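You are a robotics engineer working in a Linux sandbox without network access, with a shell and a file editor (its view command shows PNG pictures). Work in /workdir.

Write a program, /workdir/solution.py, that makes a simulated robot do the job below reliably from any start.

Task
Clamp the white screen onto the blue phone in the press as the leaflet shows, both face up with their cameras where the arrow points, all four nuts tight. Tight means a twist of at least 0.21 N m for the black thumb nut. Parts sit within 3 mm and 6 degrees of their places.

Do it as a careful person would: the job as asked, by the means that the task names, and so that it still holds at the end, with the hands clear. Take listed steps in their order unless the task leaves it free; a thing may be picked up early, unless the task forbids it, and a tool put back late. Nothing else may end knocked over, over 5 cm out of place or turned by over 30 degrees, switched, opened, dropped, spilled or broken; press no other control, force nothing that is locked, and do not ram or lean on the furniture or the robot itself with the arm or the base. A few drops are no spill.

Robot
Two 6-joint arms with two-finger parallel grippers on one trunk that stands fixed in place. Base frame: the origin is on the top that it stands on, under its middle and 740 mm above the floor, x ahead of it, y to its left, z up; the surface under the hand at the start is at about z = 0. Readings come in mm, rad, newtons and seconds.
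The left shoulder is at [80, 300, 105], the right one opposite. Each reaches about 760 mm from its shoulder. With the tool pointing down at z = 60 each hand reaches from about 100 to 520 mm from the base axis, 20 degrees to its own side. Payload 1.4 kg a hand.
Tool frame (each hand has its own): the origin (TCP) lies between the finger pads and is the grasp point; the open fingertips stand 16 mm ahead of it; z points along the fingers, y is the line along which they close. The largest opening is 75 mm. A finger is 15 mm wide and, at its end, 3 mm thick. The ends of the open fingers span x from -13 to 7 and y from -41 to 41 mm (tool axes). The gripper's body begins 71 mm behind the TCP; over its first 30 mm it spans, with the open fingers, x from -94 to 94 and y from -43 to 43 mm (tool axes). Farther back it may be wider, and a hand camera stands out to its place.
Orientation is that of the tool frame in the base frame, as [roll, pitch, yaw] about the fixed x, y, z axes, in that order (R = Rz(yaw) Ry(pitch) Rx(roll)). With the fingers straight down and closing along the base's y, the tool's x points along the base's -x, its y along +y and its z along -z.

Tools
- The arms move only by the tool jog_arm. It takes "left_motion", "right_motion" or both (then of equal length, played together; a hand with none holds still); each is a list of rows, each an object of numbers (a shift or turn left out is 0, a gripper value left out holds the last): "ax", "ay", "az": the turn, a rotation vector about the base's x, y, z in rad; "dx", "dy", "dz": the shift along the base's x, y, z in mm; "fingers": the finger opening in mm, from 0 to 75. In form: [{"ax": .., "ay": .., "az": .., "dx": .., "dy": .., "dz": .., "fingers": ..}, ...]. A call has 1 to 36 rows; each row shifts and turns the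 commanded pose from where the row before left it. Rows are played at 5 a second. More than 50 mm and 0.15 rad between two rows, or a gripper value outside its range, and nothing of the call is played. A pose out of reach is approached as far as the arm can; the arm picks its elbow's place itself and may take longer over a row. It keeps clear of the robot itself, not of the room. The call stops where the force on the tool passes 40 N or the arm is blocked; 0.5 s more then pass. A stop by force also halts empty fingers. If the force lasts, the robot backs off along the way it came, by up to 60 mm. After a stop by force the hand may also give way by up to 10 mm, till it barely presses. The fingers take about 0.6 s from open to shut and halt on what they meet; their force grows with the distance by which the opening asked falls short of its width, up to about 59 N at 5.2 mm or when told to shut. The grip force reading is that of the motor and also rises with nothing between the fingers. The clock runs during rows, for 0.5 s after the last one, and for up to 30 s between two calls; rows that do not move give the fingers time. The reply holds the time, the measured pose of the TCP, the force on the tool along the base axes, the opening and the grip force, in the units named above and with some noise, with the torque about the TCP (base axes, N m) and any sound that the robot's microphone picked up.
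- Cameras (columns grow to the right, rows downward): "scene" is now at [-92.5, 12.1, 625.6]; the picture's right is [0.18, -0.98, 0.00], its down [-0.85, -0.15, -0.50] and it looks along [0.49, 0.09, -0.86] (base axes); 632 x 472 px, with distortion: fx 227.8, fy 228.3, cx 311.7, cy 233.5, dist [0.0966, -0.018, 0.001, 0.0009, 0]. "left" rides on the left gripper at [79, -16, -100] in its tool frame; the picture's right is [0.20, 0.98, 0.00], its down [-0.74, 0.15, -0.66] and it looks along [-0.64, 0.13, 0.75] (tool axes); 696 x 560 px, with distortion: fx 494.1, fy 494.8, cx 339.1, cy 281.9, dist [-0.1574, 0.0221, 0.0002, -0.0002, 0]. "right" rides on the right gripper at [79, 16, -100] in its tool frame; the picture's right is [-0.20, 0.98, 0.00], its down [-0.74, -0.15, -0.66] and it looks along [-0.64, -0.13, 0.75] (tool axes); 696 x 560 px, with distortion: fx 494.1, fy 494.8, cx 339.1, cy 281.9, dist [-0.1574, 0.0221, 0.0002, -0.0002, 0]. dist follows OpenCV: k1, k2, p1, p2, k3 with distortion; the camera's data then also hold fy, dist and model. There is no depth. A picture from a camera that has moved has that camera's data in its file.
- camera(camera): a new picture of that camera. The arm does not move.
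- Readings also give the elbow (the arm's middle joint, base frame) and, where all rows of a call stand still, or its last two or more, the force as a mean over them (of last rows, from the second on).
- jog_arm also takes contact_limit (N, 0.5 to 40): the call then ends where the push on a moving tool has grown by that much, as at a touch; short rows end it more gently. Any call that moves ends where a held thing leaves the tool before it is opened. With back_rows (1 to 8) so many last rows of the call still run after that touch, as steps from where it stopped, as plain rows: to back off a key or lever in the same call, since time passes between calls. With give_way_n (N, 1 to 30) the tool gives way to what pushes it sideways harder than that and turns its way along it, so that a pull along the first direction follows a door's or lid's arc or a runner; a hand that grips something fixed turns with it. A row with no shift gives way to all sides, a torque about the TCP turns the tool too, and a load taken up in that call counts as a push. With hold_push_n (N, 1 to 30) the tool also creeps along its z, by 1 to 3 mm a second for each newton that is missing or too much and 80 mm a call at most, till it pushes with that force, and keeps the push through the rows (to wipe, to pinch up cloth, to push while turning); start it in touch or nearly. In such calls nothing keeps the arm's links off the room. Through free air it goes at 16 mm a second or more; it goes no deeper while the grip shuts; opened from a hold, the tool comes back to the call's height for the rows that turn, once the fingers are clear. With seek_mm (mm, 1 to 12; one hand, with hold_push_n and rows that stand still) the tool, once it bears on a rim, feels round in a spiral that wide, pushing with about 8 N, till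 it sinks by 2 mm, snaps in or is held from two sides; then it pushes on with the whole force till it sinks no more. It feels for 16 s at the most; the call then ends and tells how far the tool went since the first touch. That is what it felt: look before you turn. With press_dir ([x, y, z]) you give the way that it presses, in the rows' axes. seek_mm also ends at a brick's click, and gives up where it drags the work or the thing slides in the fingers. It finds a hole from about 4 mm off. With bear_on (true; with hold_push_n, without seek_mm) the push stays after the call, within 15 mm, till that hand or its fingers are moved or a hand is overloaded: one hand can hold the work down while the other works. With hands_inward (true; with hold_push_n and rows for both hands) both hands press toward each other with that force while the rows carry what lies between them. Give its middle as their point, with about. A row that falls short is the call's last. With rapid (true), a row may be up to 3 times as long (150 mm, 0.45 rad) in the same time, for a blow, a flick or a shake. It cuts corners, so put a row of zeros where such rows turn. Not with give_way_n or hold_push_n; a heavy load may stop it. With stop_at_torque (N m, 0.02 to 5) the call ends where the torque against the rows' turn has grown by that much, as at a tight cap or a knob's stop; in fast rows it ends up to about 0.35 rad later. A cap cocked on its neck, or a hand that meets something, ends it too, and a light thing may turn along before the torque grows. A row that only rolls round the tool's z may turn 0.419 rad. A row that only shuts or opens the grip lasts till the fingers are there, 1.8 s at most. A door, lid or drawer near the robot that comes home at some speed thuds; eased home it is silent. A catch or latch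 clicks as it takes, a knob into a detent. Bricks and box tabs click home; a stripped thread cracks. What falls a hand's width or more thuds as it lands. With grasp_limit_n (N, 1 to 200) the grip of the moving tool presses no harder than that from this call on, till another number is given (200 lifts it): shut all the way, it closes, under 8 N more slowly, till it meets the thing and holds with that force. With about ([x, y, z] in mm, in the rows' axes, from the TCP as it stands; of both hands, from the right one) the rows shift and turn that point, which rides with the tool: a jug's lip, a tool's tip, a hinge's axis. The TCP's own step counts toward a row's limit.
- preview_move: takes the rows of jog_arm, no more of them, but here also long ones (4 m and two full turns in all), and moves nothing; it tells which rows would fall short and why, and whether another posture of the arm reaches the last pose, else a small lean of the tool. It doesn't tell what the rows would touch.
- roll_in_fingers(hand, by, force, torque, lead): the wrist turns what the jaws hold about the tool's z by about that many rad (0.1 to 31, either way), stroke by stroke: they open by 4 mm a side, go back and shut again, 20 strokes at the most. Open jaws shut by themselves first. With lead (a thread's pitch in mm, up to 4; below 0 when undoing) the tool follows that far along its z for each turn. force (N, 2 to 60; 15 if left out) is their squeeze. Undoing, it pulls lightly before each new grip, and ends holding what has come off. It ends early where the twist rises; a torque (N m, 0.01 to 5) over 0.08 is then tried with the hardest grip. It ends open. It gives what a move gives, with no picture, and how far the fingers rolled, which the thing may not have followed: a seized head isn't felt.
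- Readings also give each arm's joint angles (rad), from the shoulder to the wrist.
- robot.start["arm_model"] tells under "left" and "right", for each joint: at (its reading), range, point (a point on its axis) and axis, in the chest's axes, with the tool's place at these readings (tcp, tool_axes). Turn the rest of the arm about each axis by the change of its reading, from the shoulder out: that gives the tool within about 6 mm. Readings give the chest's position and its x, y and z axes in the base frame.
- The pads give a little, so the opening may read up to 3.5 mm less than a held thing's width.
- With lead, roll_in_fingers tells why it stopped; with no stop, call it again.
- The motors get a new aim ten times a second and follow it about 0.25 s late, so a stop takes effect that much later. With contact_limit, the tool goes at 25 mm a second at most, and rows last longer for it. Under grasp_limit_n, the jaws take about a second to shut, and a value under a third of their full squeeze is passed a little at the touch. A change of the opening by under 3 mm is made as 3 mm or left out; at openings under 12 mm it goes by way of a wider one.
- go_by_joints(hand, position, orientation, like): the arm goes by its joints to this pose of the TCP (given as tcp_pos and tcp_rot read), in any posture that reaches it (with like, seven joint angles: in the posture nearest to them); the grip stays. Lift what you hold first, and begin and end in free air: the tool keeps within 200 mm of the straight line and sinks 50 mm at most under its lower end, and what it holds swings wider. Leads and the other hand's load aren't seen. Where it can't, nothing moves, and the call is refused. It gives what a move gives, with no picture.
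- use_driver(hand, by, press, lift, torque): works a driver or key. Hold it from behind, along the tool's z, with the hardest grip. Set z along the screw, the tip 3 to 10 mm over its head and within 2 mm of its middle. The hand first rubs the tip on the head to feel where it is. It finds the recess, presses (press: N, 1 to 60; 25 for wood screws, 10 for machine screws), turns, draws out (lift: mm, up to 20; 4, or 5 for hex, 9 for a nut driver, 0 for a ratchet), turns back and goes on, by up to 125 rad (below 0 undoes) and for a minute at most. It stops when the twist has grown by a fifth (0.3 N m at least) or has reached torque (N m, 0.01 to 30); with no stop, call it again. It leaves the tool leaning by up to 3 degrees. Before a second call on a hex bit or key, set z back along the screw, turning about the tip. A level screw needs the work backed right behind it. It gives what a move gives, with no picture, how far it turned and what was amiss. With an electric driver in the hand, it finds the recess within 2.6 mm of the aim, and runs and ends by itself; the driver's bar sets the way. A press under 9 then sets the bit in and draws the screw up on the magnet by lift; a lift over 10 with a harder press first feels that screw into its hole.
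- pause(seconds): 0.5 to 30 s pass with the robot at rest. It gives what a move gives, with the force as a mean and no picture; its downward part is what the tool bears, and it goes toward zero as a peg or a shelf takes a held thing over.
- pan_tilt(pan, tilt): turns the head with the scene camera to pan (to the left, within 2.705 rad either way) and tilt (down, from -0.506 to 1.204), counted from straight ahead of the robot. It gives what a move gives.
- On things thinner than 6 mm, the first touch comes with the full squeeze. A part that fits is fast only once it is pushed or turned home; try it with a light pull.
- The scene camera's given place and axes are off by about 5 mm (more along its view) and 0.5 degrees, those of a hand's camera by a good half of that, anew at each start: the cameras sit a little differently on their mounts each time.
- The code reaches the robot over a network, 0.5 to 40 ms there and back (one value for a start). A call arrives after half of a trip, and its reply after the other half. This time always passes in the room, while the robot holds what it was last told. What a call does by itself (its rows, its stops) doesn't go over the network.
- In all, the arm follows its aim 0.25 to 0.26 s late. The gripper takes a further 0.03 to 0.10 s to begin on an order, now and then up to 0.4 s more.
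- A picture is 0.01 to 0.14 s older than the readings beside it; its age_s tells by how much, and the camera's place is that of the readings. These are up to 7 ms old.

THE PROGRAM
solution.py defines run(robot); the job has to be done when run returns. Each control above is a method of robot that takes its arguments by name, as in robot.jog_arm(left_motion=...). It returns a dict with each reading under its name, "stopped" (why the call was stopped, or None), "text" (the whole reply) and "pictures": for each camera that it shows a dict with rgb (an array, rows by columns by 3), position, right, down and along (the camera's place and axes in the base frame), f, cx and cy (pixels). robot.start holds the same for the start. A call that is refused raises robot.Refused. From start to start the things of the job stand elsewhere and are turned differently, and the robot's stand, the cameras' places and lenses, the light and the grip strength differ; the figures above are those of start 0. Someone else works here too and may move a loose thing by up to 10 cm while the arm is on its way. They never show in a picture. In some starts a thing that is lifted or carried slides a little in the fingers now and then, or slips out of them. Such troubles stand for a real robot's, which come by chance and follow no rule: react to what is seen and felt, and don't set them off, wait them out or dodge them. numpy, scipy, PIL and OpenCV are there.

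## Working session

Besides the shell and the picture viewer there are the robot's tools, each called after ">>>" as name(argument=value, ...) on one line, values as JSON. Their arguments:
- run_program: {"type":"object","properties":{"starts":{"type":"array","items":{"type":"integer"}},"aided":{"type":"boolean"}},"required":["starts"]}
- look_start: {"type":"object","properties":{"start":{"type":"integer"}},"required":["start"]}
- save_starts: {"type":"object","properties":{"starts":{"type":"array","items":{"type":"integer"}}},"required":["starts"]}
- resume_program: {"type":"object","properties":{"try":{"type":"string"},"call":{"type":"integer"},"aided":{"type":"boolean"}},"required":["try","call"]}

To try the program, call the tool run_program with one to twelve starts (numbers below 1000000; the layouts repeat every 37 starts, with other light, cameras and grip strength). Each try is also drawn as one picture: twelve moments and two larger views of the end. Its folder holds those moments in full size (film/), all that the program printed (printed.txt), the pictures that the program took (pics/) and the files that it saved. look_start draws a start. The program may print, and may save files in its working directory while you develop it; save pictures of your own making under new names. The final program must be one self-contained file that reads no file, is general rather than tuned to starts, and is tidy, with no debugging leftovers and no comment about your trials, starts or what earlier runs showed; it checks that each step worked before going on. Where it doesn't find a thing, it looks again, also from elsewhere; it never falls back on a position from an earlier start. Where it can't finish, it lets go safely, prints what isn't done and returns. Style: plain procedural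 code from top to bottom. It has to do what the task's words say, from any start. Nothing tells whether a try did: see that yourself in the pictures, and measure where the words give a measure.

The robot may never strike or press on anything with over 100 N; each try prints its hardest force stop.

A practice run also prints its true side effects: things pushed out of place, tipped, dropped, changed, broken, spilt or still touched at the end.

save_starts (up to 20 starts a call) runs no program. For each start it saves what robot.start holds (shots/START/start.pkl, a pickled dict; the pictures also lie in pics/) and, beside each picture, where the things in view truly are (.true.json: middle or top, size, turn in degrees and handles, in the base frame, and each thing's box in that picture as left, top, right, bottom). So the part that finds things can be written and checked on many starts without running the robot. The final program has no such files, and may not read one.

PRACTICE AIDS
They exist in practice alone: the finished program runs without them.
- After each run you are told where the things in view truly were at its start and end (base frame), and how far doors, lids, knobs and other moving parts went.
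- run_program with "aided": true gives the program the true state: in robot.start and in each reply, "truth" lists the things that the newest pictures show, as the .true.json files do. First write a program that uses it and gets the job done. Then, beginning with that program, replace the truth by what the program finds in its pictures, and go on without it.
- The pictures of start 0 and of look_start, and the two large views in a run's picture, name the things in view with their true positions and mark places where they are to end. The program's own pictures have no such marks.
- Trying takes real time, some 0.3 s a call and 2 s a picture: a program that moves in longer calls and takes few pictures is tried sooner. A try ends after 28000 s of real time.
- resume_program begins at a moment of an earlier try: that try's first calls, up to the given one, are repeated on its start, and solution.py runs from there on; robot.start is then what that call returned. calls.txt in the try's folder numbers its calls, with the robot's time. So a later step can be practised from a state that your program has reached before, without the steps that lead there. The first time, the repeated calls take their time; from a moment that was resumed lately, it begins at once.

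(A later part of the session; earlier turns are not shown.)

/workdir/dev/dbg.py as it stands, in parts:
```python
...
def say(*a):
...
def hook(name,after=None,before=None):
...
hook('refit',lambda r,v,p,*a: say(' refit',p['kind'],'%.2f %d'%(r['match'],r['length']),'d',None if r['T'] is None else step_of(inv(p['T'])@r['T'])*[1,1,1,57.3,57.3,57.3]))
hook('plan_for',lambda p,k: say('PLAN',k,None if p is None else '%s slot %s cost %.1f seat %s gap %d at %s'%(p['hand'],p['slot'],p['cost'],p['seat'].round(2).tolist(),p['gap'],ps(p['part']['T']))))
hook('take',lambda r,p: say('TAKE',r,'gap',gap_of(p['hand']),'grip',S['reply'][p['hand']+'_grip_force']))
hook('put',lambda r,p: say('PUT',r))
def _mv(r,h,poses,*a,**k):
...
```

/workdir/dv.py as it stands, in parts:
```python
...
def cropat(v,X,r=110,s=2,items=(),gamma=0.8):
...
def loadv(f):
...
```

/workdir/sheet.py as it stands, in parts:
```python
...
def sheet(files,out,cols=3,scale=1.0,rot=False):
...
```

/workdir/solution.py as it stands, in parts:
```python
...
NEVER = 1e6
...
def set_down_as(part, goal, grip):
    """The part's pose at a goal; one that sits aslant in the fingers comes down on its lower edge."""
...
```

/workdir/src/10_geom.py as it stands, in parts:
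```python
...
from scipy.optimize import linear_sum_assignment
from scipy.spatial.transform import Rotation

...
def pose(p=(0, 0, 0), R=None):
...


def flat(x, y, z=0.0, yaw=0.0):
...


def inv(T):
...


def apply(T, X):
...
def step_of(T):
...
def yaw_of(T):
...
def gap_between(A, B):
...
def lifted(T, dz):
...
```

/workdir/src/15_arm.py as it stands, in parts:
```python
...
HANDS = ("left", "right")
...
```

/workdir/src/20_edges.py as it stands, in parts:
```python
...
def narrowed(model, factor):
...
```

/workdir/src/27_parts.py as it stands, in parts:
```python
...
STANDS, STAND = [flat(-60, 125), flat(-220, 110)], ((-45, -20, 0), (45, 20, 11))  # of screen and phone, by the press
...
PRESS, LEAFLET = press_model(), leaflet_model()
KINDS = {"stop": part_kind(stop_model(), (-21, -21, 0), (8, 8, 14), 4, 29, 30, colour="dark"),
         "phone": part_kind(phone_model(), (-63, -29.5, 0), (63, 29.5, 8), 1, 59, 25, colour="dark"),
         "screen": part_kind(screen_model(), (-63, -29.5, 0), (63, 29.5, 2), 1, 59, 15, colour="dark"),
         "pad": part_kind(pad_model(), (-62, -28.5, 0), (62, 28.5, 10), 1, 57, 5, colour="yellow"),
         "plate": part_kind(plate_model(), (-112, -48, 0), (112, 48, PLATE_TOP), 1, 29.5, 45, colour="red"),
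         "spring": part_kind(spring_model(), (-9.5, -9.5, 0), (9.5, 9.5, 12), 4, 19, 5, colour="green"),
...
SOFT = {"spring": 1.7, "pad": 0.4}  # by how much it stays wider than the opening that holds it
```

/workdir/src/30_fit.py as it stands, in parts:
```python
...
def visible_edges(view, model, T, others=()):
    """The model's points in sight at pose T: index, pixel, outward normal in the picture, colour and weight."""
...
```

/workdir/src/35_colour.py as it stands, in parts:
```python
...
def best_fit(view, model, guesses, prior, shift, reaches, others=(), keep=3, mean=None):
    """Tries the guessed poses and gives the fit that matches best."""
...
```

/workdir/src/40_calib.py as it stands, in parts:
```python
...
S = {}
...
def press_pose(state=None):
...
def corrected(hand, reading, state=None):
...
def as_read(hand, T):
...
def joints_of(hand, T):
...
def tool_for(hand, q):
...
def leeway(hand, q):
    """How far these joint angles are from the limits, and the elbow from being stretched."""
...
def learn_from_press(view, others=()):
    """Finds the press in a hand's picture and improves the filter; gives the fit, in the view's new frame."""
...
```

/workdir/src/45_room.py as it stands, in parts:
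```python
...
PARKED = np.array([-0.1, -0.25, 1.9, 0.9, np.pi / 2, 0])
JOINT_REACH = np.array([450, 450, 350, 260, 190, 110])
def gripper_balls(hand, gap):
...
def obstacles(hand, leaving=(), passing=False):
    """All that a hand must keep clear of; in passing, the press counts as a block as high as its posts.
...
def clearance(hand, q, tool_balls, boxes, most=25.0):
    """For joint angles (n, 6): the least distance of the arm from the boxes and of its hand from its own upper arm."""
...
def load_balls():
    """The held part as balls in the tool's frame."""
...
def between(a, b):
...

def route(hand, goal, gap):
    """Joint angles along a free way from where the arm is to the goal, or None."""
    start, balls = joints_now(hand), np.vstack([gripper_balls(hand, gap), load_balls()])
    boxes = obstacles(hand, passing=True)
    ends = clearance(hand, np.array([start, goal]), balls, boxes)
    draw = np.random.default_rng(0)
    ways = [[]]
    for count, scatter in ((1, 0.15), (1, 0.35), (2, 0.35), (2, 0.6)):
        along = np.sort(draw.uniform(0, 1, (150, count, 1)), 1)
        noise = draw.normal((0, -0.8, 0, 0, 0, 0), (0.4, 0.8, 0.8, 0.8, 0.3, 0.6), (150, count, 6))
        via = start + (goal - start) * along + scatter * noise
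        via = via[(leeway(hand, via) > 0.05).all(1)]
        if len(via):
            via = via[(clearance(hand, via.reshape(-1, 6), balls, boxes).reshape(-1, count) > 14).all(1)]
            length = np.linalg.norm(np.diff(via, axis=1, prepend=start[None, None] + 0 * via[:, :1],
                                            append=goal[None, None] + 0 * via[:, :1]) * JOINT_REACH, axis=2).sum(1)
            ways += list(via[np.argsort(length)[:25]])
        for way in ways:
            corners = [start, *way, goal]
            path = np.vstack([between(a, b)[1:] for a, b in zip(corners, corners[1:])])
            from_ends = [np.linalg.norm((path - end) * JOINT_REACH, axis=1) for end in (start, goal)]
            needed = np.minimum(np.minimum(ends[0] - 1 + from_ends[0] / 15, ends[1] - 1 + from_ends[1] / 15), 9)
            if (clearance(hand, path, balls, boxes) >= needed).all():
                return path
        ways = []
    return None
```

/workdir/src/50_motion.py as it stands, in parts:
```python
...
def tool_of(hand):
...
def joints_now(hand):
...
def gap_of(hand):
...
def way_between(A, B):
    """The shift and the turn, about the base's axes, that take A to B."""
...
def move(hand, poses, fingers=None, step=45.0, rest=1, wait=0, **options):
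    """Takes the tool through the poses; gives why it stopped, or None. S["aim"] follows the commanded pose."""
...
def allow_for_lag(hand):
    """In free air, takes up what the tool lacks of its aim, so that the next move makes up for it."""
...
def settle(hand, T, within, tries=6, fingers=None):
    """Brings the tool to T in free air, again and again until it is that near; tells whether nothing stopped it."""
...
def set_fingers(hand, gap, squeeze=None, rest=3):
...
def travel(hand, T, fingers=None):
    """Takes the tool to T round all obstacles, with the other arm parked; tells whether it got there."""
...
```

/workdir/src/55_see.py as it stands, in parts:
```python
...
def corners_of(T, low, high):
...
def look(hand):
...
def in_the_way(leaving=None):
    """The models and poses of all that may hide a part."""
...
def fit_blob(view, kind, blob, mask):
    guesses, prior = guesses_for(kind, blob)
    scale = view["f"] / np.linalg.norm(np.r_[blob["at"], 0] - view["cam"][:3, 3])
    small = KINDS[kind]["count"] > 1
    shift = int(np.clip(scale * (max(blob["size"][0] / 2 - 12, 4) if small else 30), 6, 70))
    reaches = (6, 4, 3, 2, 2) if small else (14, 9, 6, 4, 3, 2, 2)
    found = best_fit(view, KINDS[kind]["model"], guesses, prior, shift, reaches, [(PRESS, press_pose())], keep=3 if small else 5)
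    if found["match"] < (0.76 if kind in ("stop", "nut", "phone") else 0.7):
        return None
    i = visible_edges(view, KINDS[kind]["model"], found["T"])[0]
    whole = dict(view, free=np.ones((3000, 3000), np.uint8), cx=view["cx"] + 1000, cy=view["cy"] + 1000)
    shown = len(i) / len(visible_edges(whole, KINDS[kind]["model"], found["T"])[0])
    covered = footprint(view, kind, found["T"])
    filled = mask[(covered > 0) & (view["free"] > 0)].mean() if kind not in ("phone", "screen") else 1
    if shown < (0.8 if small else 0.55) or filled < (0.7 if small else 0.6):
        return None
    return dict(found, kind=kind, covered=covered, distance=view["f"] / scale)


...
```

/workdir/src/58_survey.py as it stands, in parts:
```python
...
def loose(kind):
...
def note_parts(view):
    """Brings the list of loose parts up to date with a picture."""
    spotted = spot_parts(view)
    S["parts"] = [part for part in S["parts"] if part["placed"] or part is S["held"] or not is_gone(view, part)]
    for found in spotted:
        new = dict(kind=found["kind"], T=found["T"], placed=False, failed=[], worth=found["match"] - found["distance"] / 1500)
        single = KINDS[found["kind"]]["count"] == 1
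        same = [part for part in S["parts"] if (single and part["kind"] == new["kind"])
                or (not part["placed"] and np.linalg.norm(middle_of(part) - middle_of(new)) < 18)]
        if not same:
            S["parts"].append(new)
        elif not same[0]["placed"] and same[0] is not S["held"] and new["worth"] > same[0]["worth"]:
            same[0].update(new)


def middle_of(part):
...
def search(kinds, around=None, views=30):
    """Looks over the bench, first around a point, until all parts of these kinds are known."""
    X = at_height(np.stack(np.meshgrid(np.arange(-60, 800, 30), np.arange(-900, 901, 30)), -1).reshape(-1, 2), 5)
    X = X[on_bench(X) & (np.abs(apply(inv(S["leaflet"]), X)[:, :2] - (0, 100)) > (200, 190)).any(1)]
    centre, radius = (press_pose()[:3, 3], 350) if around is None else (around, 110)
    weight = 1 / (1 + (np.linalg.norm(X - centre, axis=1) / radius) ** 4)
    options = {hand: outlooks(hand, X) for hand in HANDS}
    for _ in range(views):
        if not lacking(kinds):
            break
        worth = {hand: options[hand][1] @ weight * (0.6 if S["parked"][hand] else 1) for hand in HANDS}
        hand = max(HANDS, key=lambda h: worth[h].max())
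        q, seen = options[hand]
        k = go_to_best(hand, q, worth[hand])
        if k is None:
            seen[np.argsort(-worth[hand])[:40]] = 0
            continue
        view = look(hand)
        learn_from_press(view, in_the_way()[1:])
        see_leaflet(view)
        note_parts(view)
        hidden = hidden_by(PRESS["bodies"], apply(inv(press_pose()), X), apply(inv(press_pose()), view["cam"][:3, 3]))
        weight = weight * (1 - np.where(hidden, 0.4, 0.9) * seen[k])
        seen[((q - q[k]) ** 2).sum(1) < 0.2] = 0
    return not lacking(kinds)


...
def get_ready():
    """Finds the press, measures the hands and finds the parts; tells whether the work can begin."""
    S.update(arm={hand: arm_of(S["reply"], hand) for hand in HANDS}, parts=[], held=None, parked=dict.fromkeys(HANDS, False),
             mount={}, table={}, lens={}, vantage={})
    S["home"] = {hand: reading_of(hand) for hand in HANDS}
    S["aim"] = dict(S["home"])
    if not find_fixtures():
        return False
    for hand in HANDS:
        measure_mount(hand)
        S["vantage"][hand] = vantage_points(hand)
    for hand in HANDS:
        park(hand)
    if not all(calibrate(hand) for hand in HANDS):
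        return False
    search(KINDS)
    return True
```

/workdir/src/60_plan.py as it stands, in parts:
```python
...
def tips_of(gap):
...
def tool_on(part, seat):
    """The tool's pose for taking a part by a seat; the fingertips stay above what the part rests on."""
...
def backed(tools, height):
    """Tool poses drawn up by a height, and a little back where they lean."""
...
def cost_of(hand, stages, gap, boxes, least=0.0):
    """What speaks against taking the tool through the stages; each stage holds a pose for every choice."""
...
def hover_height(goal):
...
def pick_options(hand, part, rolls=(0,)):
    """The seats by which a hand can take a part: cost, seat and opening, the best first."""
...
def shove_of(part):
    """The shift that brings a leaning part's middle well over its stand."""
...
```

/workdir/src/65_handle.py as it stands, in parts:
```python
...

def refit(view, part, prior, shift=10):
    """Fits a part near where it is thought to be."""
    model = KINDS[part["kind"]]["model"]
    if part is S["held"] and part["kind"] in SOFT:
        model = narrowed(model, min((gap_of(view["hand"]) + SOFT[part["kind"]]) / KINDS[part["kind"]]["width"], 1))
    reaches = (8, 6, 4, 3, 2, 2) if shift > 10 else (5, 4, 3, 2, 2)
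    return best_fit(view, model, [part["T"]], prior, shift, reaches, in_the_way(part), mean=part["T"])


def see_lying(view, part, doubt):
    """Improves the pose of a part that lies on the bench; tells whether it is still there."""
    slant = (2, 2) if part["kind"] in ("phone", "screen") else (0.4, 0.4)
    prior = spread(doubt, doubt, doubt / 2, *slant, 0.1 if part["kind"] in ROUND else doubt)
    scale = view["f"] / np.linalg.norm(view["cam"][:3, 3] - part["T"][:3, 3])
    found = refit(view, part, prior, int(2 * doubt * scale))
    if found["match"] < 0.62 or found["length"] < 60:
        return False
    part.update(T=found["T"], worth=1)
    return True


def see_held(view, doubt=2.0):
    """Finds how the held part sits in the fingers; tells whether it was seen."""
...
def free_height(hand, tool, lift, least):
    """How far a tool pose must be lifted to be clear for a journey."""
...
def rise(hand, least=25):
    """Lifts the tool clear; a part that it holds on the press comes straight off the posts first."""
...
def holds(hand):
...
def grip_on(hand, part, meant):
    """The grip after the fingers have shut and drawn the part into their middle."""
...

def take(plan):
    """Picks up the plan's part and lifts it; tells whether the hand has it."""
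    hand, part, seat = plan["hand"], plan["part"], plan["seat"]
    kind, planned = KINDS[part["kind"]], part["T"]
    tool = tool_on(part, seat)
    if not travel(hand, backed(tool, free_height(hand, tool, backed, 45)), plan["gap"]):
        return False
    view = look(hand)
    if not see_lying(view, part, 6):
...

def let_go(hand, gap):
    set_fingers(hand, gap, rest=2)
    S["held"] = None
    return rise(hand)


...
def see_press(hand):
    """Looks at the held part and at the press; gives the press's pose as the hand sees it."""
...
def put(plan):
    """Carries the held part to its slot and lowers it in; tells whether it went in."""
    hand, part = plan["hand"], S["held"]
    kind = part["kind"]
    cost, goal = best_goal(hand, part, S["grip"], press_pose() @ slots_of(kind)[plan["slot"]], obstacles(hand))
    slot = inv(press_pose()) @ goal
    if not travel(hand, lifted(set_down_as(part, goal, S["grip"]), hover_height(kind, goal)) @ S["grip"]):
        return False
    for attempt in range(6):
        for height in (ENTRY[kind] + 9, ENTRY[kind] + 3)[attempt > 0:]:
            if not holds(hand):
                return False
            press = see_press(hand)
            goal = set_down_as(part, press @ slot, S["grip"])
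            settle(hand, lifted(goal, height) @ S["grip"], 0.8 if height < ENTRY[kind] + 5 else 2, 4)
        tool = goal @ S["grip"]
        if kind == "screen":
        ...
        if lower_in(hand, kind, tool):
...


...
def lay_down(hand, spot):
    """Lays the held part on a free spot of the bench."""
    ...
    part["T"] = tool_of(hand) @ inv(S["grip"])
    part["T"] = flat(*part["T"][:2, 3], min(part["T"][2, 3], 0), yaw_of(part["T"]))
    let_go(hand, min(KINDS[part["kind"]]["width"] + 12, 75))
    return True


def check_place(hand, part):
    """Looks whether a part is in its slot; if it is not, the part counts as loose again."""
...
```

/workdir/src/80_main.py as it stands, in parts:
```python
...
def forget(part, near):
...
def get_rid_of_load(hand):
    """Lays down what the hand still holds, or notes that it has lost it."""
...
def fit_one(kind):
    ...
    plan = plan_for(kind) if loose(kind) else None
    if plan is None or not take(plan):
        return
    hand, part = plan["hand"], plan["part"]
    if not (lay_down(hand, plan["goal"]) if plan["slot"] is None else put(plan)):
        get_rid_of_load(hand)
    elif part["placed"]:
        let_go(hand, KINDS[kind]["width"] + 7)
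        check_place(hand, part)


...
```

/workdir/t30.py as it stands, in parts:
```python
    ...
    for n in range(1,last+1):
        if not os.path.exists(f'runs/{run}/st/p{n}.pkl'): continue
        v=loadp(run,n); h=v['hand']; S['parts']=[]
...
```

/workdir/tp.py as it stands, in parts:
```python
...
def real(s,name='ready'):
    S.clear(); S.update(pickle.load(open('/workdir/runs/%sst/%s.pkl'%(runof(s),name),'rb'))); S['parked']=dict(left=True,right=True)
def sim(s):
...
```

```bash
cd /workdir; python - <<'E'
s=open('src/45_room.py').read()
i=s.index('def route(')
s=s[:i]+'''def route(hand, goal, gap):
    """Joint angles along a free way from where the arm is to the goal, or None."""
    start, balls = joints_now(hand), np.vstack([gripper_balls(hand, gap), load_balls()])
    boxes = obstacles(hand, passing=True)
    ends = clearance(hand, np.array([start, goal]), balls, boxes)

    def free(a, b):
        path = between(a, b)
        from_ends = np.linalg.norm((path - np.array([start, goal])[:, None]) * JOINT_REACH, axis=2)
        needed = np.minimum((ends[:, None] - 1 + from_ends / 15).min(0), 9)
        return (clearance(hand, path, balls, boxes) >= needed).all()

    corners, joined = np.array([start, goal]), {}
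    for scatter in (0.15, 0.3, 0.3, 0.6, 0.6, 0.9):
        length = np.linalg.norm((corners[:, None] - corners) * JOINT_REACH, axis=2) + 30
        for _ in range(60):
            for edge, is_free in joined.items():
                length[edge] = length[edge[::-1]] = length[edge] * is_free
            before, way = dijkstra(length, indices=0, return_predecessors=True)[1], [1]
            while before[way[0]] >= 0:
                way.insert(0, before[way[0]])
            edges = [tuple(sorted(edge)) for edge in zip(way, way[1:])]
            if not edges:
                break
            if all(joined.get(edge) or joined.setdefault(edge, free(*corners[list(edge)])) for edge in edges):
                return np.vstack([between(corners[a], corners[b])[1:] for a, b in zip(way, way[1:])])
        along = np.clip(S["dice"].uniform(-0.2, 1.2, (200, 1)) + S["dice"].normal(0, scatter, (200, 6)), 0, 1)
        via = start + (goal - start) * along + scatter * S["dice"].normal((0, -0.8, 0, 0, 0, 0), (0.4, 0.8, 0.8, 0.8, 0.3, 0.6), (200, 6))
        via = np.vstack([start, via[leeway(hand, via) > 0.05]])
        corners = np.vstack([corners, via[1:][clearance(hand, via, balls, boxes)[1:] > 14][:25]])
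    return None
'''
open('src/45_room.py','w').write(s)
s=open('src/10_geom.py').read(); s=s.replace("from scipy.spatial","from scipy.sparse.csgraph import dijkstra\nfrom scipy.spatial"); open('src/10_geom.py','w').write(s)
s=open('src/58_survey.py').read(); s=s.replace("mount={}, table={}, lens={}, vantage={})","mount={}, table={}, lens={}, vantage={}, dice=np.random.default_rng(0))"); open('src/58_survey.py','w').write(s)
s=open('tp.py').read(); s=s.replace("S['parked']=dict(left=True,right=True)","S['parked']=dict(left=True,right=True); S['dice']=np.random.default_rng(0)"); open('tp.py','w').write(s)
E
cat > t38.py <<'E'
from tp import *
def setq(h,q):
    T=as_read(h,tool_for(h,q)); S['reply'].update({h+'_tcp_pos':T[:3,3],h+'_tcp_rot':Rotation.from_matrix(T[:3,:3]).as_euler('xyz'),h+'_finger_gap':50})
for s in (4,0,5,14,20,33,15):
    real(s); G={h:[PARKED] for h in HANDS}
    for part in S['parts']:
        for h in HANDS:
            o=pick_options(h,part) or pick_options(h,part,ROLLS)
            if o: tool=tool_on(part,o[0][1]); G[h].append(joints_of(h,backed(tool,free_height(h,tool,backed,45))))
    n=f=0; ts=[]; ex=[]; rg=np.random.default_rng(1)
    for h in HANDS:
        for i in range(len(G[h])):
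            for j in rg.choice(len(G[h]),3):
                if i==j: continue
                setq(h,G[h][i]); t=time.time(); r=route(h,G[h][j],50); ts.append(time.time()-t); n+=1
                if r is None: f+=1; print('  fail',h,G[h][i],G[h][j],clearance(h,np.array([G[h][i],G[h][j]]),gripper_balls(h,50),obstacles(h,passing=True)))
                else: ex.append(len(r)/len(between(G[h][i],G[h][j])))
    print(s,n,f,'time mean %.2f max %.2f'%(np.mean(ts),max(ts)),'stretch %.2f %.2f'%(np.mean(ex),max(ex)),flush=True)
E
timeout 550 python t38.py
```

```text
  fail left [0.9  0.98 0.65 0.87 1.79 0.31] [ 2.03 -0.53  2.4   1.15  1.78  1.08] [ 9.49 18.72]
4 77 1 time mean 0.07 max 1.21 stretch 1.02 1.52
0 73 0 time mean 0.03 max 0.18 stretch 0.99 1.28
5 77 0 time mean 0.03 max 0.18 stretch 1.00 1.33
14 64 0 time mean 0.05 max 0.33 stretch 1.05 1.45
20 82 0 time mean 0.05 max 0.61 stretch 1.06 1.64
33 76 0 time mean 0.03 max 0.47 stretch 1.00 1.44
15 79 0 time mean 0.02 max 0.09 stretch 1.00 1.50
```

```bash
cd /workdir; python - <<'E'
def sub(f,a,b):
    s=open(f).read(); assert a in s,(f,a); open(f,'w').write(s.replace(a,b))
sub('src/45_room.py','''        via = np.vstack([start, via[leeway''','''        via[:, 1:] += (PARKED - via)[:, 1:] * S["dice"].uniform(0, scatter, (200, 1))
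        via = np.vstack([start, via[leeway''')
s=open('src/65_handle.py').read()
i=s.index('def take(plan)'); j=s.index('def let_go(')
s=s[:i]+'''def approach(plan):
    """Brings the open fingers down at the plan's part; gives the pose that they were meant to reach, or None."""
    hand, part, seat, tool_at_part = plan["hand"], plan["part"], plan["seat"], plan["tool"]
    kind, planned, tool = KINDS[part["kind"]], part["T"], tool_at_part(part, seat)
    part["failed"].append((hand, tool))
    if not travel(hand, backed(tool, free_height(hand, tool, backed, 45)), plan["gap"]):
        return None
    view = look(hand)
    learn_from_press(view, in_the_way()[1:])
    for other in S["parts"]:
        if other is not part and not other["placed"] and np.linalg.norm(middle_of(other) - middle_of(part)) < 130:
            see_lying(view, other, 5)
    if not see_lying(view, part, 6):
        forget(part, planned[:3, 3])
        note_parts(view)
        return None
    shift, angle = gap_between(planned, part["T"])
    stages = [backed(tool_at_part(part, seat)[None], h) for h in (0, 14)]
    if shift > 15 or angle > 0.3 or cost_of(hand, stages, plan["gap"], obstacles(hand, [part]), -1.5)[0] == NEVER:
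        part["failed"] = part["failed"][:-1] if shift > 2 else part["failed"]
        return None
    top = corners_of(part["T"], kind["low"], kind["high"])[:, 2].max() + 28 * (part["kind"] == "plate")
    over = top - apply(tool_at_part(part, seat), tips_of(plan["gap"]))[:, 2].min()
    settle(hand, backed(tool_at_part(part, seat), over + 4), 2, 3)
    if see_lying(look(hand), part, 2):
        tool = tool_at_part(part, seat)
        settle(hand, backed(tool, over + 2), 1.2, 3)
        move(hand, [tool], step=6)
        if np.linalg.norm(way_between(tool_of(hand), tool)[:3]) > 1.5:
            allow_for_lag(hand)
            move(hand, [tool], step=6)
        if way_between(tool, tool_of(hand))[2] < 3.5:
            if part["kind"] == "screen":
                move(hand, [lifted(tool, -4.5)], step=2)
            return tool
    rise(hand)
    return None


def take(plan):
    """Picks up the plan's part and lifts it; tells whether the hand has it."""
    hand, part, tool = plan["hand"], plan["part"], approach(plan)
    if tool is None:
        return False
    set_fingers(hand, 0, KINDS[part["kind"]]["squeeze"], rest=2)
    S["held"], S["grip"] = part, grip_on(hand, part, tool)
    if not holds(hand):
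        let_go(hand, plan["gap"])
        return False
    if not (rise(hand) and holds(hand)):
        get_rid_of_load(hand)
        return False
    see_held(look(hand), 2.5)
    return True


def shove(plan):
    """Pushes a leaning part by its low edge until it tips flat onto its stand."""
    hand, part, tool = plan["hand"], plan["part"], approach(plan)
    if tool is not None:
        shift = shove_of(part)
        move(hand, [shift @ lifted(tool, -3 * (part["kind"] == "screen"))], step=5)
        move(hand, [pose(0.9 * shift[:3, 3]) @ lifted(tool, 4)])
        part["T"] = flat(*(shift @ part["T"])[:2, 3], STAND[1][2] - 1, yaw_of(part["T"]))
        rise(hand)


'''+s[j:]
s=s.replace('''    found = refit(view, part, prior, int(2 * doubt * scale))
    if found["match"] < 0.62''','''    turns = (0, np.pi) if part["kind"] == "screen" and doubt > 5 else (0,)
    found = max((refit(view, dict(part, T=part["T"] @ flat(0, 0, 0, a)), prior, int(2 * doubt * scale), part) for a in turns),
                key=lambda f: f["match"])
    if found["match"] < 0.62''') if 0 else s
s=s.replace('''    found = refit(view, part, prior, int(2 * doubt * scale))
    if found["match"] < 0.62''','''    found = refit(view, part, prior, int(2 * doubt * scale))
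    if part["kind"] == "screen" and doubt > 5:
        found = max(found, refit(view, part, prior, int(2 * doubt * scale), np.pi), key=lambda f: f["match"])
    if found["match"] < 0.62''')
s=s.replace('def refit(view, part, prior, shift=10):','def refit(view, part, prior, shift, turned=0.0):')
s=s.replace('''    return best_fit(view, model, [part["T"]], prior, shift, reaches, in_the_way(part), mean=part["T"])''','''    return best_fit(view, model, [part["T"] @ flat(0, 0, 0, turned)], prior, shift, reaches, in_the_way(part))''')
s=s.replace('lifted(set_down_as(part, goal, S["grip"]), hover_height(kind, goal))','lifted(goal, hover_height(goal))')
s=s.replace('''            press = see_press(hand)
            goal = set_down_as(part, press @ slot, S["grip"])
''','''            goal = see_press(hand) @ slot
''')
s=s.replace('''    part["T"] = flat(*part["T"][:2, 3], min(part["T"][2, 3], 0), yaw_of(part["T"]))
''','''    part.update(T=flat(*part["T"][:2, 3], min(part["T"][2, 3], 0), yaw_of(part["T"])), failed=[])
''')
open('src/65_handle.py','w').write(s)
sub('src/55_see.py','''    i = visible_edges(view, KINDS[kind]["model"], found["T"])[0]
''','''    i = visible_edges(view, KINDS[kind]["model"], found["T"], [] if small else [(PRESS, press_pose())])[0]
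''')
sub('src/55_see.py','(0.8 if small else 0.55)','(0.8 if small else 0.45)')
sub('src/55_see.py','covered=covered, distance=view["f"] / scale)','covered=covered, worth=found["match"] + 0.4 * (shown - 1) - view["f"] / scale / 1500)')
sub('src/58_survey.py','worth=found["match"] - found["distance"] / 1500)','worth=found["worth"])')
sub('src/58_survey.py','''        worth = {hand: options[hand][1] @ weight * (0.6 if S["parked"][hand] else 1) for hand in HANDS}
''','''        worth = {hand: options[hand][1] @ weight * (0.6 if S["parked"][hand] else 1) for hand in HANDS}
        worth = {hand: w * S["dice"].uniform(0.85, 1, len(w)) for hand, w in worth.items()}
''')
sub('src/80_main.py','''    if plan is None or not take(plan):
        return
    hand, part = plan["hand"], plan["part"]
    if not (lay_down(hand, plan["goal"]) if plan["slot"] is None else put(plan)):
        get_rid_of_load(hand)
    elif part["placed"]:
        let_go(hand, KINDS[kind]["width"] + 7)
        check_place(hand, part)
''','''    if plan is None:
        for part in loose(kind):
            forget(part, middle_of(part))
    elif plan["tool"] is tool_beside:
        shove(plan)
    elif take(plan):
        hand, part = plan["hand"], plan["part"]
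        if not (lay_down(hand, plan["goal"]) if plan["slot"] is None else put(plan)):
            get_rid_of_load(hand)
        elif part["placed"]:
            let_go(hand, KINDS[kind]["width"] + 7)
            check_place(hand, part)
''')
sub('dev/dbg.py',"(p['hand'],p['slot'],p['cost']","(p['hand'],p.get('slot','shove'),p['cost']")
sub('dev/dbg.py',"hook('put',","hook('approach',lambda r,p: r is None and say('APPROACH FAILED'))\nhook('put',")
E
timeout 100 python t38.py | head -3; ./mk.sh dev/dbg.py; python -c "import solution"; cat > ev.sh <<'E'
#!/bin/bash
# events of a run
for d in runs/$1*; do echo "== $d: $(tail -1 $d/printed.txt | cut -c1-100)"; grep -E "FAILED|TAKE False|PUT False|SITS False|RID|LAID|STOP|SOUND|None|slot shove" $d/log.txt | cut -c1-${2:-130} | head -${3:-14}; done
E
chmod +x ev.sh
```

```text
  fail left [0.9  0.98 0.65 0.87 1.79 0.31] [ 2.03 -0.53  2.4   1.15  1.78  1.08] [ 9.49 18.72]
4 77 1 time mean 0.07 max 1.23 stretch 1.03 1.56
0 73 0 time mean 0.03 max 0.16 stretch 0.99 1.28
2046 solution.pyTraceback (most recent call last):
  File "/workdir/t38.py", line 18, in <module>
    print(s,n,f,'time mean %.2f max %.2f'%(np.mean(ts),max(ts)),'stretch %.2f %.2f'%(np.mean(ex),max(ex)),flush=True)
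    ~~~~~^^^^^^^^^^^^^^^^^^^^^^^^^^^^^^^^^^^^^^^^^^^^^^^^^^^^^^^^^^^^^^^^^^^^^^^^^^^^^^^^^^^^^^^^^^^^^^^^^^^^^^^^^^^^
BrokenPipeError: [Errno 32] Broken pipe
Exception ignored on flushing sys.stdout:
BrokenPipeError: [Errno 32] Broken pipe
```

>>> run_program(starts=[9,5])

```text
start 9: the program ran to its end; ended at 365 s after 239 calls; force stops 0; side effects: none; picture: runs/019_start9/film.png
truly, at the start (base frame, mm): corner stop middle [229.0, 378.0, 7.0], turned -46.0 degrees; corner stop middle [163.0, 24.0, 7.0], turned 176.0 degrees; corner stop middle [243.0, 108.0, 7.0], turned 14.0 degrees; corner stop middle [195.0, 198.0, 7.0], turned 32.0 degrees; blue phone body middle [459.0, 149.0, 14.0], turned -104.0 degrees; white screen middle [419.0, -46.0, 9.0], turned -87.0 degrees; yellow foam pad middle [347.0, 171.0, 5.0], turned 96.0 degrees; red press plate middle [442.0, -383.0, 17.0], turned -14.0 degrees; rubber spring middle [191.0, -506.0, 6.0], turned 81.0 degrees; rubber spring middle [307.0, -282.0, 6.0], turned -175.0 degrees; rubber spring middle [200.0, -154.0, 6.0], turned 151.0 degrees; rubber spring middle [244.0, -310.0, 6.0], turned -71.0 degrees; black thumb nut middle [369.0, -498.0, 7.0], turned -86.0 degrees; black thumb nut middle [250.0, -44.0, 7.0], turned -47.0 degrees; leaflet middle [618.0, -32.0, 133.0], turned -90.0 degrees
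truly, at the end (base frame, mm): corner stop middle [356.0, -142.0, 22.0], turned -90.0 degrees; corner stop middle [294.0, -142.0, 22.0], turned 180.0 degrees; corner stop middle [356.0, -14.0, 22.0], turned 0.0 degrees; corner stop middle [295.0, -14.0, 22.0], turned 90.0 degrees; blue phone body middle [326.0, -78.0, 19.0], turned -90.0 degrees; white screen middle [422.0, -45.0, 10.0], turned -87.0 degrees; yellow foam pad middle [347.0, 171.0, 5.0], turned 96.0 degrees; red press plate middle [442.0, -383.0, 17.0], turned -14.0 degrees; rubber spring middle [191.0, -506.0, 6.0], turned 81.0 degrees; rubber spring middle [307.0, -282.0, 6.0], turned -175.0 degrees; rubber spring middle [200.0, -154.0, 6.0], turned 151.0 degrees; rubber spring middle [244.0, -310.0, 6.0], turned -71.0 degrees; black thumb nut middle [369.0, -498.0, 7.0], turned -86.0 degrees; black thumb nut middle [249.0, -437.0, 7.0], turned 172.0 degrees; black thumb nut middle [250.0, -44.0, 7.0], turned -47.0 degrees; black thumb nut middle [178.0, -396.0, 7.0], turned -140.0 degrees
real 163 0.00 0.00 0.00 0.00
Not done: putting in place: screen, pad, plate, spring, nut; tightening the nuts

start 5: the program ran to its end; ended at 1761 s after 963 calls; force stops 0; side effects: none; picture: runs/019_start5/film.png
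truly, at the start (base frame, mm): corner stop middle [365.0, 415.0, 7.0], turned 63.0 degrees; corner stop middle [581.0, 378.0, 7.0], turned 172.0 degrees; corner stop middle [189.0, 466.0, 7.0], turned -78.0 degrees; corner stop middle [178.0, 80.0, 7.0], turned 79.0 degrees; blue phone body middle [459.0, 336.0, 14.0], turned -82.0 degrees; white screen middle [459.0, 180.0, 12.0], turned -88.0 degrees; yellow foam pad middle [516.0, 488.0, 5.0], turned -48.0 degrees; red press plate middle [540.0, -232.0, 17.0], turned 99.0 degrees; rubber spring middle [322.0, -187.0, 6.0], turned -29.0 degrees; rubber spring middle [145.0, -182.0, 6.0], turned -80.0 degrees; rubber spring middle [244.0, 85.0, 6.0], turned -130.0 degrees; rubber spring middle [398.0, -34.0, 6.0], turned 90.0 degrees; black thumb nut middle [268.0, -102.0, 7.0], turned 115.0 degrees; black thumb nut middle [160.0, 20.0, 7.0], turned 171.0 degrees; black thumb nut middle [468.0, 52.0, 7.0], turned 52.0 degrees; black thumb nut middle [348.0, -81.0, 7.0], turned -28.0 degrees
truly, at the end (base frame, mm): corner stop middle [294.0, 58.0, 22.0], turned -180.0 degrees; corner stop middle [294.0, 187.0, 22.0], turned 89.0 degrees; red press plate middle [325.0, 122.0, 51.0], turned 90.0 degrees; rubber spring middle [360.0, 25.0, 46.0], turned -90.0 degrees; rubber spring middle [290.0, 24.0, 46.0], turned 52.0 degrees; rubber spring middle [360.0, 220.0, 63.0], turned -133.0 degrees; rubber spring middle [349.0, 222.0, 49.0], turned 77.0 degrees; black thumb nut middle [268.0, -102.0, 7.0], turned 115.0 degrees; black thumb nut middle [160.0, 20.0, 7.0], turned 171.0 degrees; black thumb nut middle [468.0, 52.0, 7.0], turned 52.0 degrees; black thumb nut middle [348.0, -81.0, 7.0], turned -28.0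 degrees; leaflet middle [619.0, 123.0, 133.0], turned -90.0 degrees
real 807 0.00 0.00 0.00 0.00
Not done: putting in place: spring, nut; tightening the nuts
```

```bash
cd /workdir; ./ev.sh 019 150 30; grep -n -A12 "PLAN screen" runs/019_start9/log.txt | head -40 | cut -c1-150
```

```text
== runs/019_start5: Not done: putting in place: spring, nut; tightening the nuts
[116 p44] PLAN stop left slot None cost 6.7 seat [-6.5, -2.0, -1.57, 0.0, -0.28] gap 45 at (578.2 369.4 -0.7 y171.2 t0.1)
[121 p46] APPROACH FAILED
[121 p46] TAKE False gap 45.4 grip 0.0
[121 p46] PLAN stop left slot None cost 7.6 seat [-2.0, -6.5, 3.14, 0.52, -0.2] gap 45 at (577.4 371.0 0.1 y171.2 t0.2)
[133 p49]   STOP jog_arm stopped in row 6 (left hand): the force on the tool changed by as much as was asked; the commanded pose now lies on the row's
[135 p49] LAID
[158 p55] PLAN phone left slot shove cost 1.8 seat [0.0, 4.0, 3.14, 0.0, 0.0] gap 68 at (459.4 335.6 8.7 y-81.5 t15.4)
[324 p101] SITS False spring
[387 p128] SITS False spring
== runs/019_start9: Not done: putting in place: screen, pad, plate, spring, nut; tightening the nuts
[137 p47] PLAN phone left slot shove cost 1.6 seat [0.0, 4.0, 0.0, 0.0, 0.0] gap 68 at (458.3 150.5 8.0 y-104.0 t13.9)
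[170 p55] PLAN screen right slot shove cost 10.2 seat [24.0, 2.5, 0.0, 0.0, 0.0] gap 68 at (420.3 -46.5 8.0 y-86.9 t16.3)
[184 p58] APPROACH FAILED
[184 p58] TAKE False gap 74.9 grip 0.1
[184 p58] PLAN screen right slot shove cost 8.9 seat [24.0, 2.5, 0.0, 0.0, 0.0] gap 68 at (421.3 -45.7 8.3 y-86.5 t16.6)
[197 p61] APPROACH FAILED
[197 p61] TAKE False gap 74.9 grip 0.0
[197 p61] PLAN screen left slot shove cost 9.2 seat [0.0, 2.5, 0.0, 0.26, 0.0] gap 68 at (421.0 -43.9 8.0 y-86.3 t17.0)
[212 p64] APPROACH FAILED
[212 p64] TAKE False gap 74.9 grip 0.0
[212 p64] PLAN screen left slot shove cost 8.0 seat [0.0, 2.5, 0.0, 0.26, 0.0] gap 68 at (422.0 -45.1 8.1 y-86.5 t17.1)
[227 p67] APPROACH FAILED
[227 p67] TAKE False gap 74.9 grip 0.1
[227 p67] PLAN screen left slot shove cost 7.8 seat [0.0, 2.5, 0.0, 0.26, 0.0] gap 68 at (422.2 -45.1 8.1 y-86.6 t17.2)
152:[170 p55] PLAN screen right slot shove cost 10.2 seat [24.0, 2.5, 0.0, 0.0, 0.0] gap 68 at (420.3 -46.5 8.0 y-86.9 t16.3)
153-[173 p56] press right 0.91 532 (325.2 -78.3 0.0 y-90.0 t0.0)
154-[173 p56]  refit screen 1.00 1355 d [ 0.5 -0.6 -0.7 -0.5  0.4 -0.1]
155-[173 p56]  refit screen 0.88 1108 d [   0.2   -0.6   -0.7    0.    -0.6 -180. ]
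156-[174 p56]   settle True [-0.8 -1.1  0.9 -0.3  0.   0. ] F [1.7 1.  0.7]
157-[175 p57]  refit screen 1.00 1573 d [ 1.4  1.2  0.2 -0.   0.1 -0.2]
158-[176 p57]   settle True [-1.  -0.1  1.2 -0.3  0.   0.1] F [-2.4 -0.3  1.2]
159-[177 p57]   mv 1 miss [ 1.5  0.8  0.5 -0.  -0.3  0. ] F [-1.1 -0.9  1.3]
160-[178 p57]   mv 1 miss [ 1.7  0.4  0.7  0.1 -0.3 -0.1] F [-2.6 -0.9  0.7]
161-[179 p57]   mv 1 miss [ 1.2  0.5  3.6  0.5 -0.1 -0.2] F [0.7 0.9 7.4]
162-[180 p57]   mv 1 miss [-20.5  -2.9   4.4  -0.1   4.4   1.2] F [-9.4 -2.7  9.8]
163:[182 p57] PLAN screen right slot 0 cost 1.5 seat [0.0, 0.0, 3.14, 0.39, 0.0] gap 75 at (446.5 -47.1 10.0 y-87.0 t0.0)
164-[184 p58] press right 0.86 391 (325.2 -78.3 0.0 y-90.0 t0.0)
165-[184 p58]  refit screen 0.20 239 d [-10.7  -1.2  -6.3  -0.4   1.7  -2.4]
166-[184 p58]  refit screen 0.18 231 d [-14.2  -0.8  -7.2   0.8   0.7 177. ]
167-[184 p58] spot screen0.99@421,-45
168-[184 p58] APPROACH FAILED
169-[184 p58] TAKE False gap 74.9 grip 0.1
170:[184 p58] PLAN screen right slot shove cost 8.9 seat [24.0, 2.5, 0.0, 0.0, 0.0] gap 68 at (421.3 -45.7 8.3 y-86.5 t16.6)
171-[186 p59] press right 0.93 538 (325.2 -78.3 0.0 y-90.0 t0.0)
172-[186 p59]  refit screen 1.00 1369 d [ 2.6 -0.  -1.  -0.3  0.3 -0.4]
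173-[186 p59]  refit screen 0.88 1095 d [ -1.3  -0.   -1.   -0.1   0.4 179.7]
174-[187 p59]   settle True [-0.9 -0.1  0.9  0.1  0.   0.3] F [ 0.3 -0.1  1.3]
175-[188 p60]  refit screen 1.00 1572 d [ 0.1 -0.1  0.  -0.1  0.1  0. ]
176-[189 p60]   settle True [-0.8 -0.1  0.2 -0.1  0.2 -0. ] F [-0.8 -0.5  1.3]
177-[190 p60]   mv 1 miss [ 1.   0.2  1.6  0.1  0.  -0.2] F [-1.9 -0.6  0.4]
178-[191 p60]   mv 1 miss [ 0.9  0.1  0.5  0.1 -0.1 -0.2] F [0.4 1.  1.2]
179-[192 p60]   mv 1 miss [ 0.4  1.   3.5  0.3 -0.1 -0.1] F [3.1 2.3 9.8]
180-[193 p60]   mv 1 miss [-19.9  -2.7   4.5  -0.5   4.4   1.1] F [-9.5 -3.  11.1]
181:[195 p60] PLAN screen right slot 0 cost 1.5 seat [0.0, 0.0, 3.14, 0.39, 0.0] gap 75 at (445.9 -47.0 10.0 y-86.8 t0.0)
182-[197 p61] press right 0.84 372 (325.2 -78.2 0.0 y-90.0 t0.0)
183-[197 p61]  refit screen 0.11 139 d [-5.1 -0.2 -2.6 -1.7  2.2  1.5]
184-[197 p61]  refit screen 0.12 159 d [ -10.9   -0.    -2.     2.9   -2.5 -178.7]
185-[197 p61] spot screen1.00@420,-43
186-[197 p61] APPROACH FAILED
187-[197 p61] TAKE False gap 74.9 grip 0.0
188:[197 p61] PLAN screen left slot shove cost 9.2 seat [0.0, 2.5, 0.0, 0.26, 0.0] gap 68 at (421.0 -43.9 8.0 y-86.3 t17.0)
189-[200 p62] press left 0.92 472 (325.2 -78.1 0.0 y-90.0 t0.0)
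190-[200 p62]  refit screen 1.00 1431 d [ 1.4  0.2 -1.  -0.1 -0.2 -0.1]
191-[200 p62]  refit screen 0.88 1178 d [ -2.2   0.3  -1.1  -0.6   0.2 179.9]
```

```bash
cd /workdir; awk '/KIND plate/{f=1} f' runs/019_start5/log.txt | grep -v -E "press (left|right)|  settle" | sed -n '28,95p' | cut -c1-135; tail -3 runs/019_start5/log.txt | cut -c1-150
```

```text
[296 p93]  refit spring 0.84 196 d [ 0.7  0.4  1.3 -0.2 -0.4  0. ]
[296 p93] SITS True spring
[296 p93] PLAN spring left slot 3 cost 2.0 seat [0.0, 0.0, 4.97, 0.26, 0.0] gap 35 at (398.8 -32.4 -0.2 y-0.1 t0.0)
[299 p94]  refit nut 1.00 305 d [ 0.1 -3.  -1.1  0.1  0.   0. ]
[299 p94]  refit nut 0.95 214 d [ 1.9  4.8  0.1 -0.   0.  -0. ]
[299 p94]  refit spring 1.00 294 d [ 0.5 -1.2 -0.1 -0.  -0.  -0. ]
[301 p95]  refit spring 0.98 328 d [-1.1 -1.4  0.4 -0.  -0.1  0. ]
[303 p95]   mv 1 miss [ 0.5 -0.1  1.1 -0.  -0.1 -0.5] F [0.1 0.9 1.4]
[306 p96]  refit spring 0.53 133 d [ 0.3 -0.1 -2.8 -0.   0.5 -0. ]
[306 p96] TAKE True gap 16.6 grip 7.1
[308 p97]  refit spring 0.56 142 d [-0.7  0.  -2.  -0.   0.   0. ]
[310 p98]  refit spring 0.60 152 d [ 0.3  0.  -0.2 -0.  -0.1 -0. ]
[312 p98]   mv 1 miss [ 3.2 -1.4  2.3 -0.1 -0.6 -0. ] F [ 0.8 -0.5  5. ]
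[313 p98]   mv 1 miss [ 5.5 -1.8  4.9 -0.1 -1.5 -0.1] F [-0.9 -0.2 11.2]
[314 p98]   mv 1 miss [ 2.4 -0.5 -1.6  0.2 -0.1 -0.1] F [-0.9 -0.3 -1.6]
[315 p99]  refit spring 0.07 17 d [-0.3  0.  -0.3  0.   0.  -0. ]
[315 p99]  refit spring 0.07 17 d [10.4 -0.3 -2.2  0.  -3.7  0. ]
[318 p99]   mv 1 miss [-0.3  0.1  1.2  0.2  0.  -0.1] F [0.4 0.3 1.4]
[319 p99]   mv 1 miss [ 0.1 -0.1  2.   0.1 -0.4 -0.2] F [-0.8 -0.4  3.4]
[319 p99] PUT True
[322 p100]  refit spring 0.18 33 d [-1.7  0.3 -1.  -0.2 -0.8 -0. ]
[324 p101]  refit spring 0.36 57 d [-6.4  0.1 -3.5  0.3 -1.   0. ]
[324 p101] SITS False spring
[326 p102] spot nut1.00@469,50
[328 p103] spot nut1.00@468,52 spring1.00@244,85
[330 p104] spot 
[332 p105] spot 
[334 p106] spot nut1.00@468,52 nut1.00@349,-81 spring0.98@244,84
[336 p107] spot nut0.96@468,52 nut0.94@347,-78 spring1.00@243,86
[338 p108] spot 
[340 p109] spot 
[342 p110] spot nut1.00@268,-103 nut1.00@348,-81
[344 p111] spot 
[346 p112] spot nut0.98@160,21 nut1.00@269,-101 spring1.00@244,86
[348 p113] spot nut1.00@351,-81 nut1.00@472,52
[350 p114] spot 
[352 p115] spot 
[354 p116] spot nut1.00@162,20 nut1.00@350,-81 nut1.00@471,51 spring0.88@246,85
[356 p117] spot nut1.00@158,20
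[359 p118] spot 
[361 p119] spot 
[363 p120] spot nut1.00@351,-80
[365 p121] spot nut1.00@471,54
[365 p121] PLAN spring left slot 3 cost 1.9 seat [0.0, 0.0, 0.0, 0.26, 0.0] gap 35 at (245.0 85.3 -1.0 y-0.2 t0.1)
[367 p122]  refit nut 0.00 0 d [0. 0. 0. 0. 0. 0.]
[367 p122]  refit spring 0.92 271 d [ 0.9  0.2 -0.2  0.  -0.   0. ]
[369 p123]  refit spring 0.94 316 d [ 0.3  0.4 -0.2  0.  -0.  -0. ]
[371 p123]   mv 1 miss [ 0.2  0.1  0.8  0.  -0.1  0. ] F [-0.4 -0.6  2.1]
[374 p124]  refit spring 0.70 167 d [ 0.8  0.1 -0.2 -0.   0.2 -0. ]
[374 p124] TAKE True gap 17.0 grip 6.3
[376 p125]  refit spring 0.79 189 d [ 0.3  0.  -0.3 -0.   0.4  0. ]
[378 p126]  refit spring 0.81 191 d [-0.1  0.   0.  -0.1  0.1  0. ]
[381 p126]   mv 1 miss [ 0.6  0.6  0.4  0.1 -0.2  0.1] F [ 0.3 -1.   1.3]
[382 p126]   mv 1 miss [ 2.4 -0.2  3.  -0.1 -1.  -0.3] F [-0.8  0.8  8.4]
[382 p126] PUT True
[385 p127]  refit spring 0.18 32 d [-0.8 -0.9 -0.4 -0.2 -0.3  0. ]
[387 p128]  refit spring 0.34 53 d [-5.3 -1.2 -3.4 -0.  -0.9 -0. ]
[387 p128] SITS False spring
[389 p129] spot nut1.00@467,56
[391 p130] spot nut1.00@468,51 nut0.97@349,-82
[393 p131] spot 
[395 p132] spot nut1.00@467,51
[397 p133] spot 
[399 p134] spot 
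[401 p135] spot nut0.96@266,-103 nut0.98@347,-81
[403 p136] spot nut1.00@470,53
[405 p137] spot 
[407 p138] spot nut1.00@271,-102 nut1.00@471,53
[962 p408] spot nut1.00@158,18
[962 p408] KIND spring False 807
[962 p408] real 807 0.00 0.00 0.00 0.00
```

```bash
cd /workdir; cat > pv.py <<'E'
from dv import *
run=sys.argv[1]; ims=[]
for n in map(int,sys.argv[2].split(',')):
    v=loadv(f'runs/{run}/st/p{n}.pkl'); X=apply(corrected(v['hand'],v['reading']),(0,0,20)); r=int(sys.argv[3]) if len(sys.argv)>3 else 110
    im=cropat(v,X,r,220/r); cv2.putText(im,str(n),(5,20),0,0.7,(0,255,255),2); ims.append(im)
sheet(ims,'v/s.png',4)
E
python pv.py 019_start5 95,96,98,99,100,101,126,127
```

```text
(no output)
```

View /workdir/v/s.png

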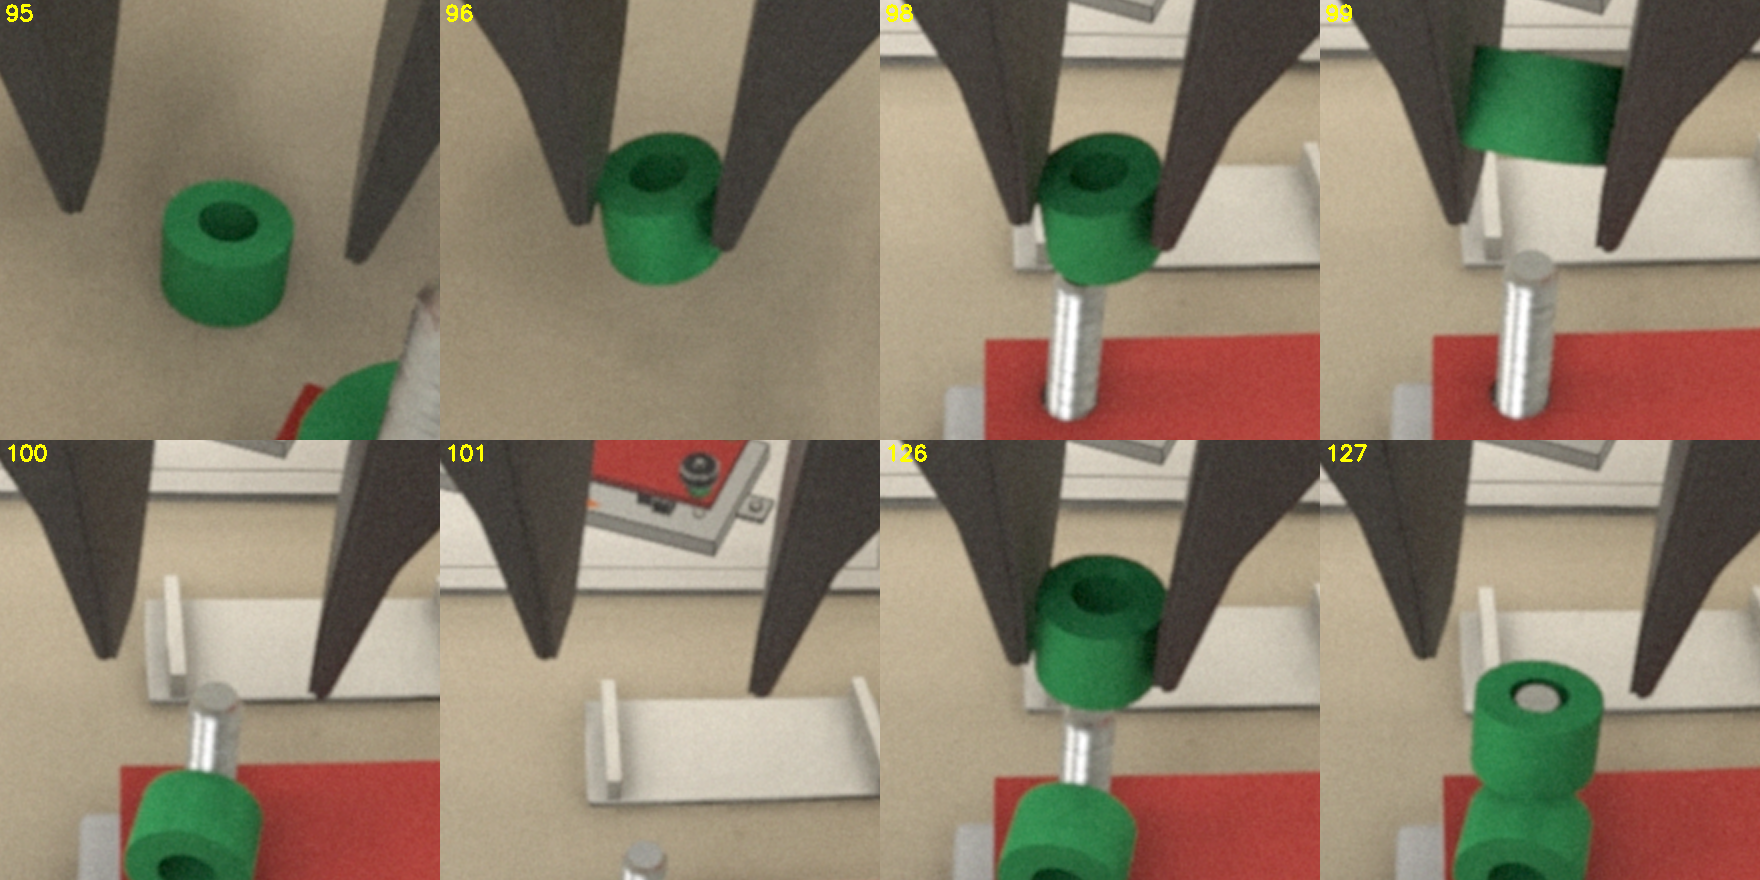

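```bash
cd /workdir; cat > t39.py <<'E'
from dv import *
ims=[]
for n in (88,92,96,98,126):
    v=loadv(f'runs/019_start5/st/p{n}.pkl'); h=v['hand']; p=S['held']
    if p is None: print(n,'none'); continue
    ok=see_held(v,1.5); m=narrowed(KINDS['spring']['model'],min((gap_of(h)+SOFT['spring'])/19,1)); print(n,ok,gap_of(h),step_of(inv(S['grip'])).round(2))
    im=cropat(v,p['T'][:3,3]+(0,0,5),55,4,[(m,p['T']),(PRESS,press_pose())],gamma=0.6); ims.append(im)
sheet(ims,'v/s.png',4)
E
python t39.py; grep -h "refit spring" runs/01[2-6]*/log.txt | awk '{print $5}' | sort | uniq -c | awk '{printf "%s:%s ",$2,$1}'
```

```text
88 none
92 True 15.4 [-2.85  0.16 19.95  0.    3.02 -0.01]
96 False 16.6 [ 1.01 -0.   20.12 -0.   -2.88 -0.  ]
98 True 16.3 [ 1.99  0.08 22.14 -0.   -2.88 -0.  ]
126 True 17.0 [ 0.49  0.1  20.73 -0.   -2.87 -0.  ]
0.15:2 0.16:1 0.17:1 0.19:1 0.21:3 0.22:1 0.30:1 0.35:1 0.36:1 0.37:1 0.40:1 0.41:2 0.43:1 0.46:2 0.54:2 0.55:1 0.58:1 0.63:1 0.65:2 0.67:1 0.68:2 0.69:4 0.72:1 0.75:3 0.76:3 0.77:4 0.78:1 0.79:3 0.80:2 0.81:2 0.82:2 0.83:3 0.85:2 0.87:1 0.89:1 0.91:2 0.92:3 0.93:7 0.94:4 0.95:1 0.96:4 0.97:4 0.98:2 0.99:4 1.00:2 
```

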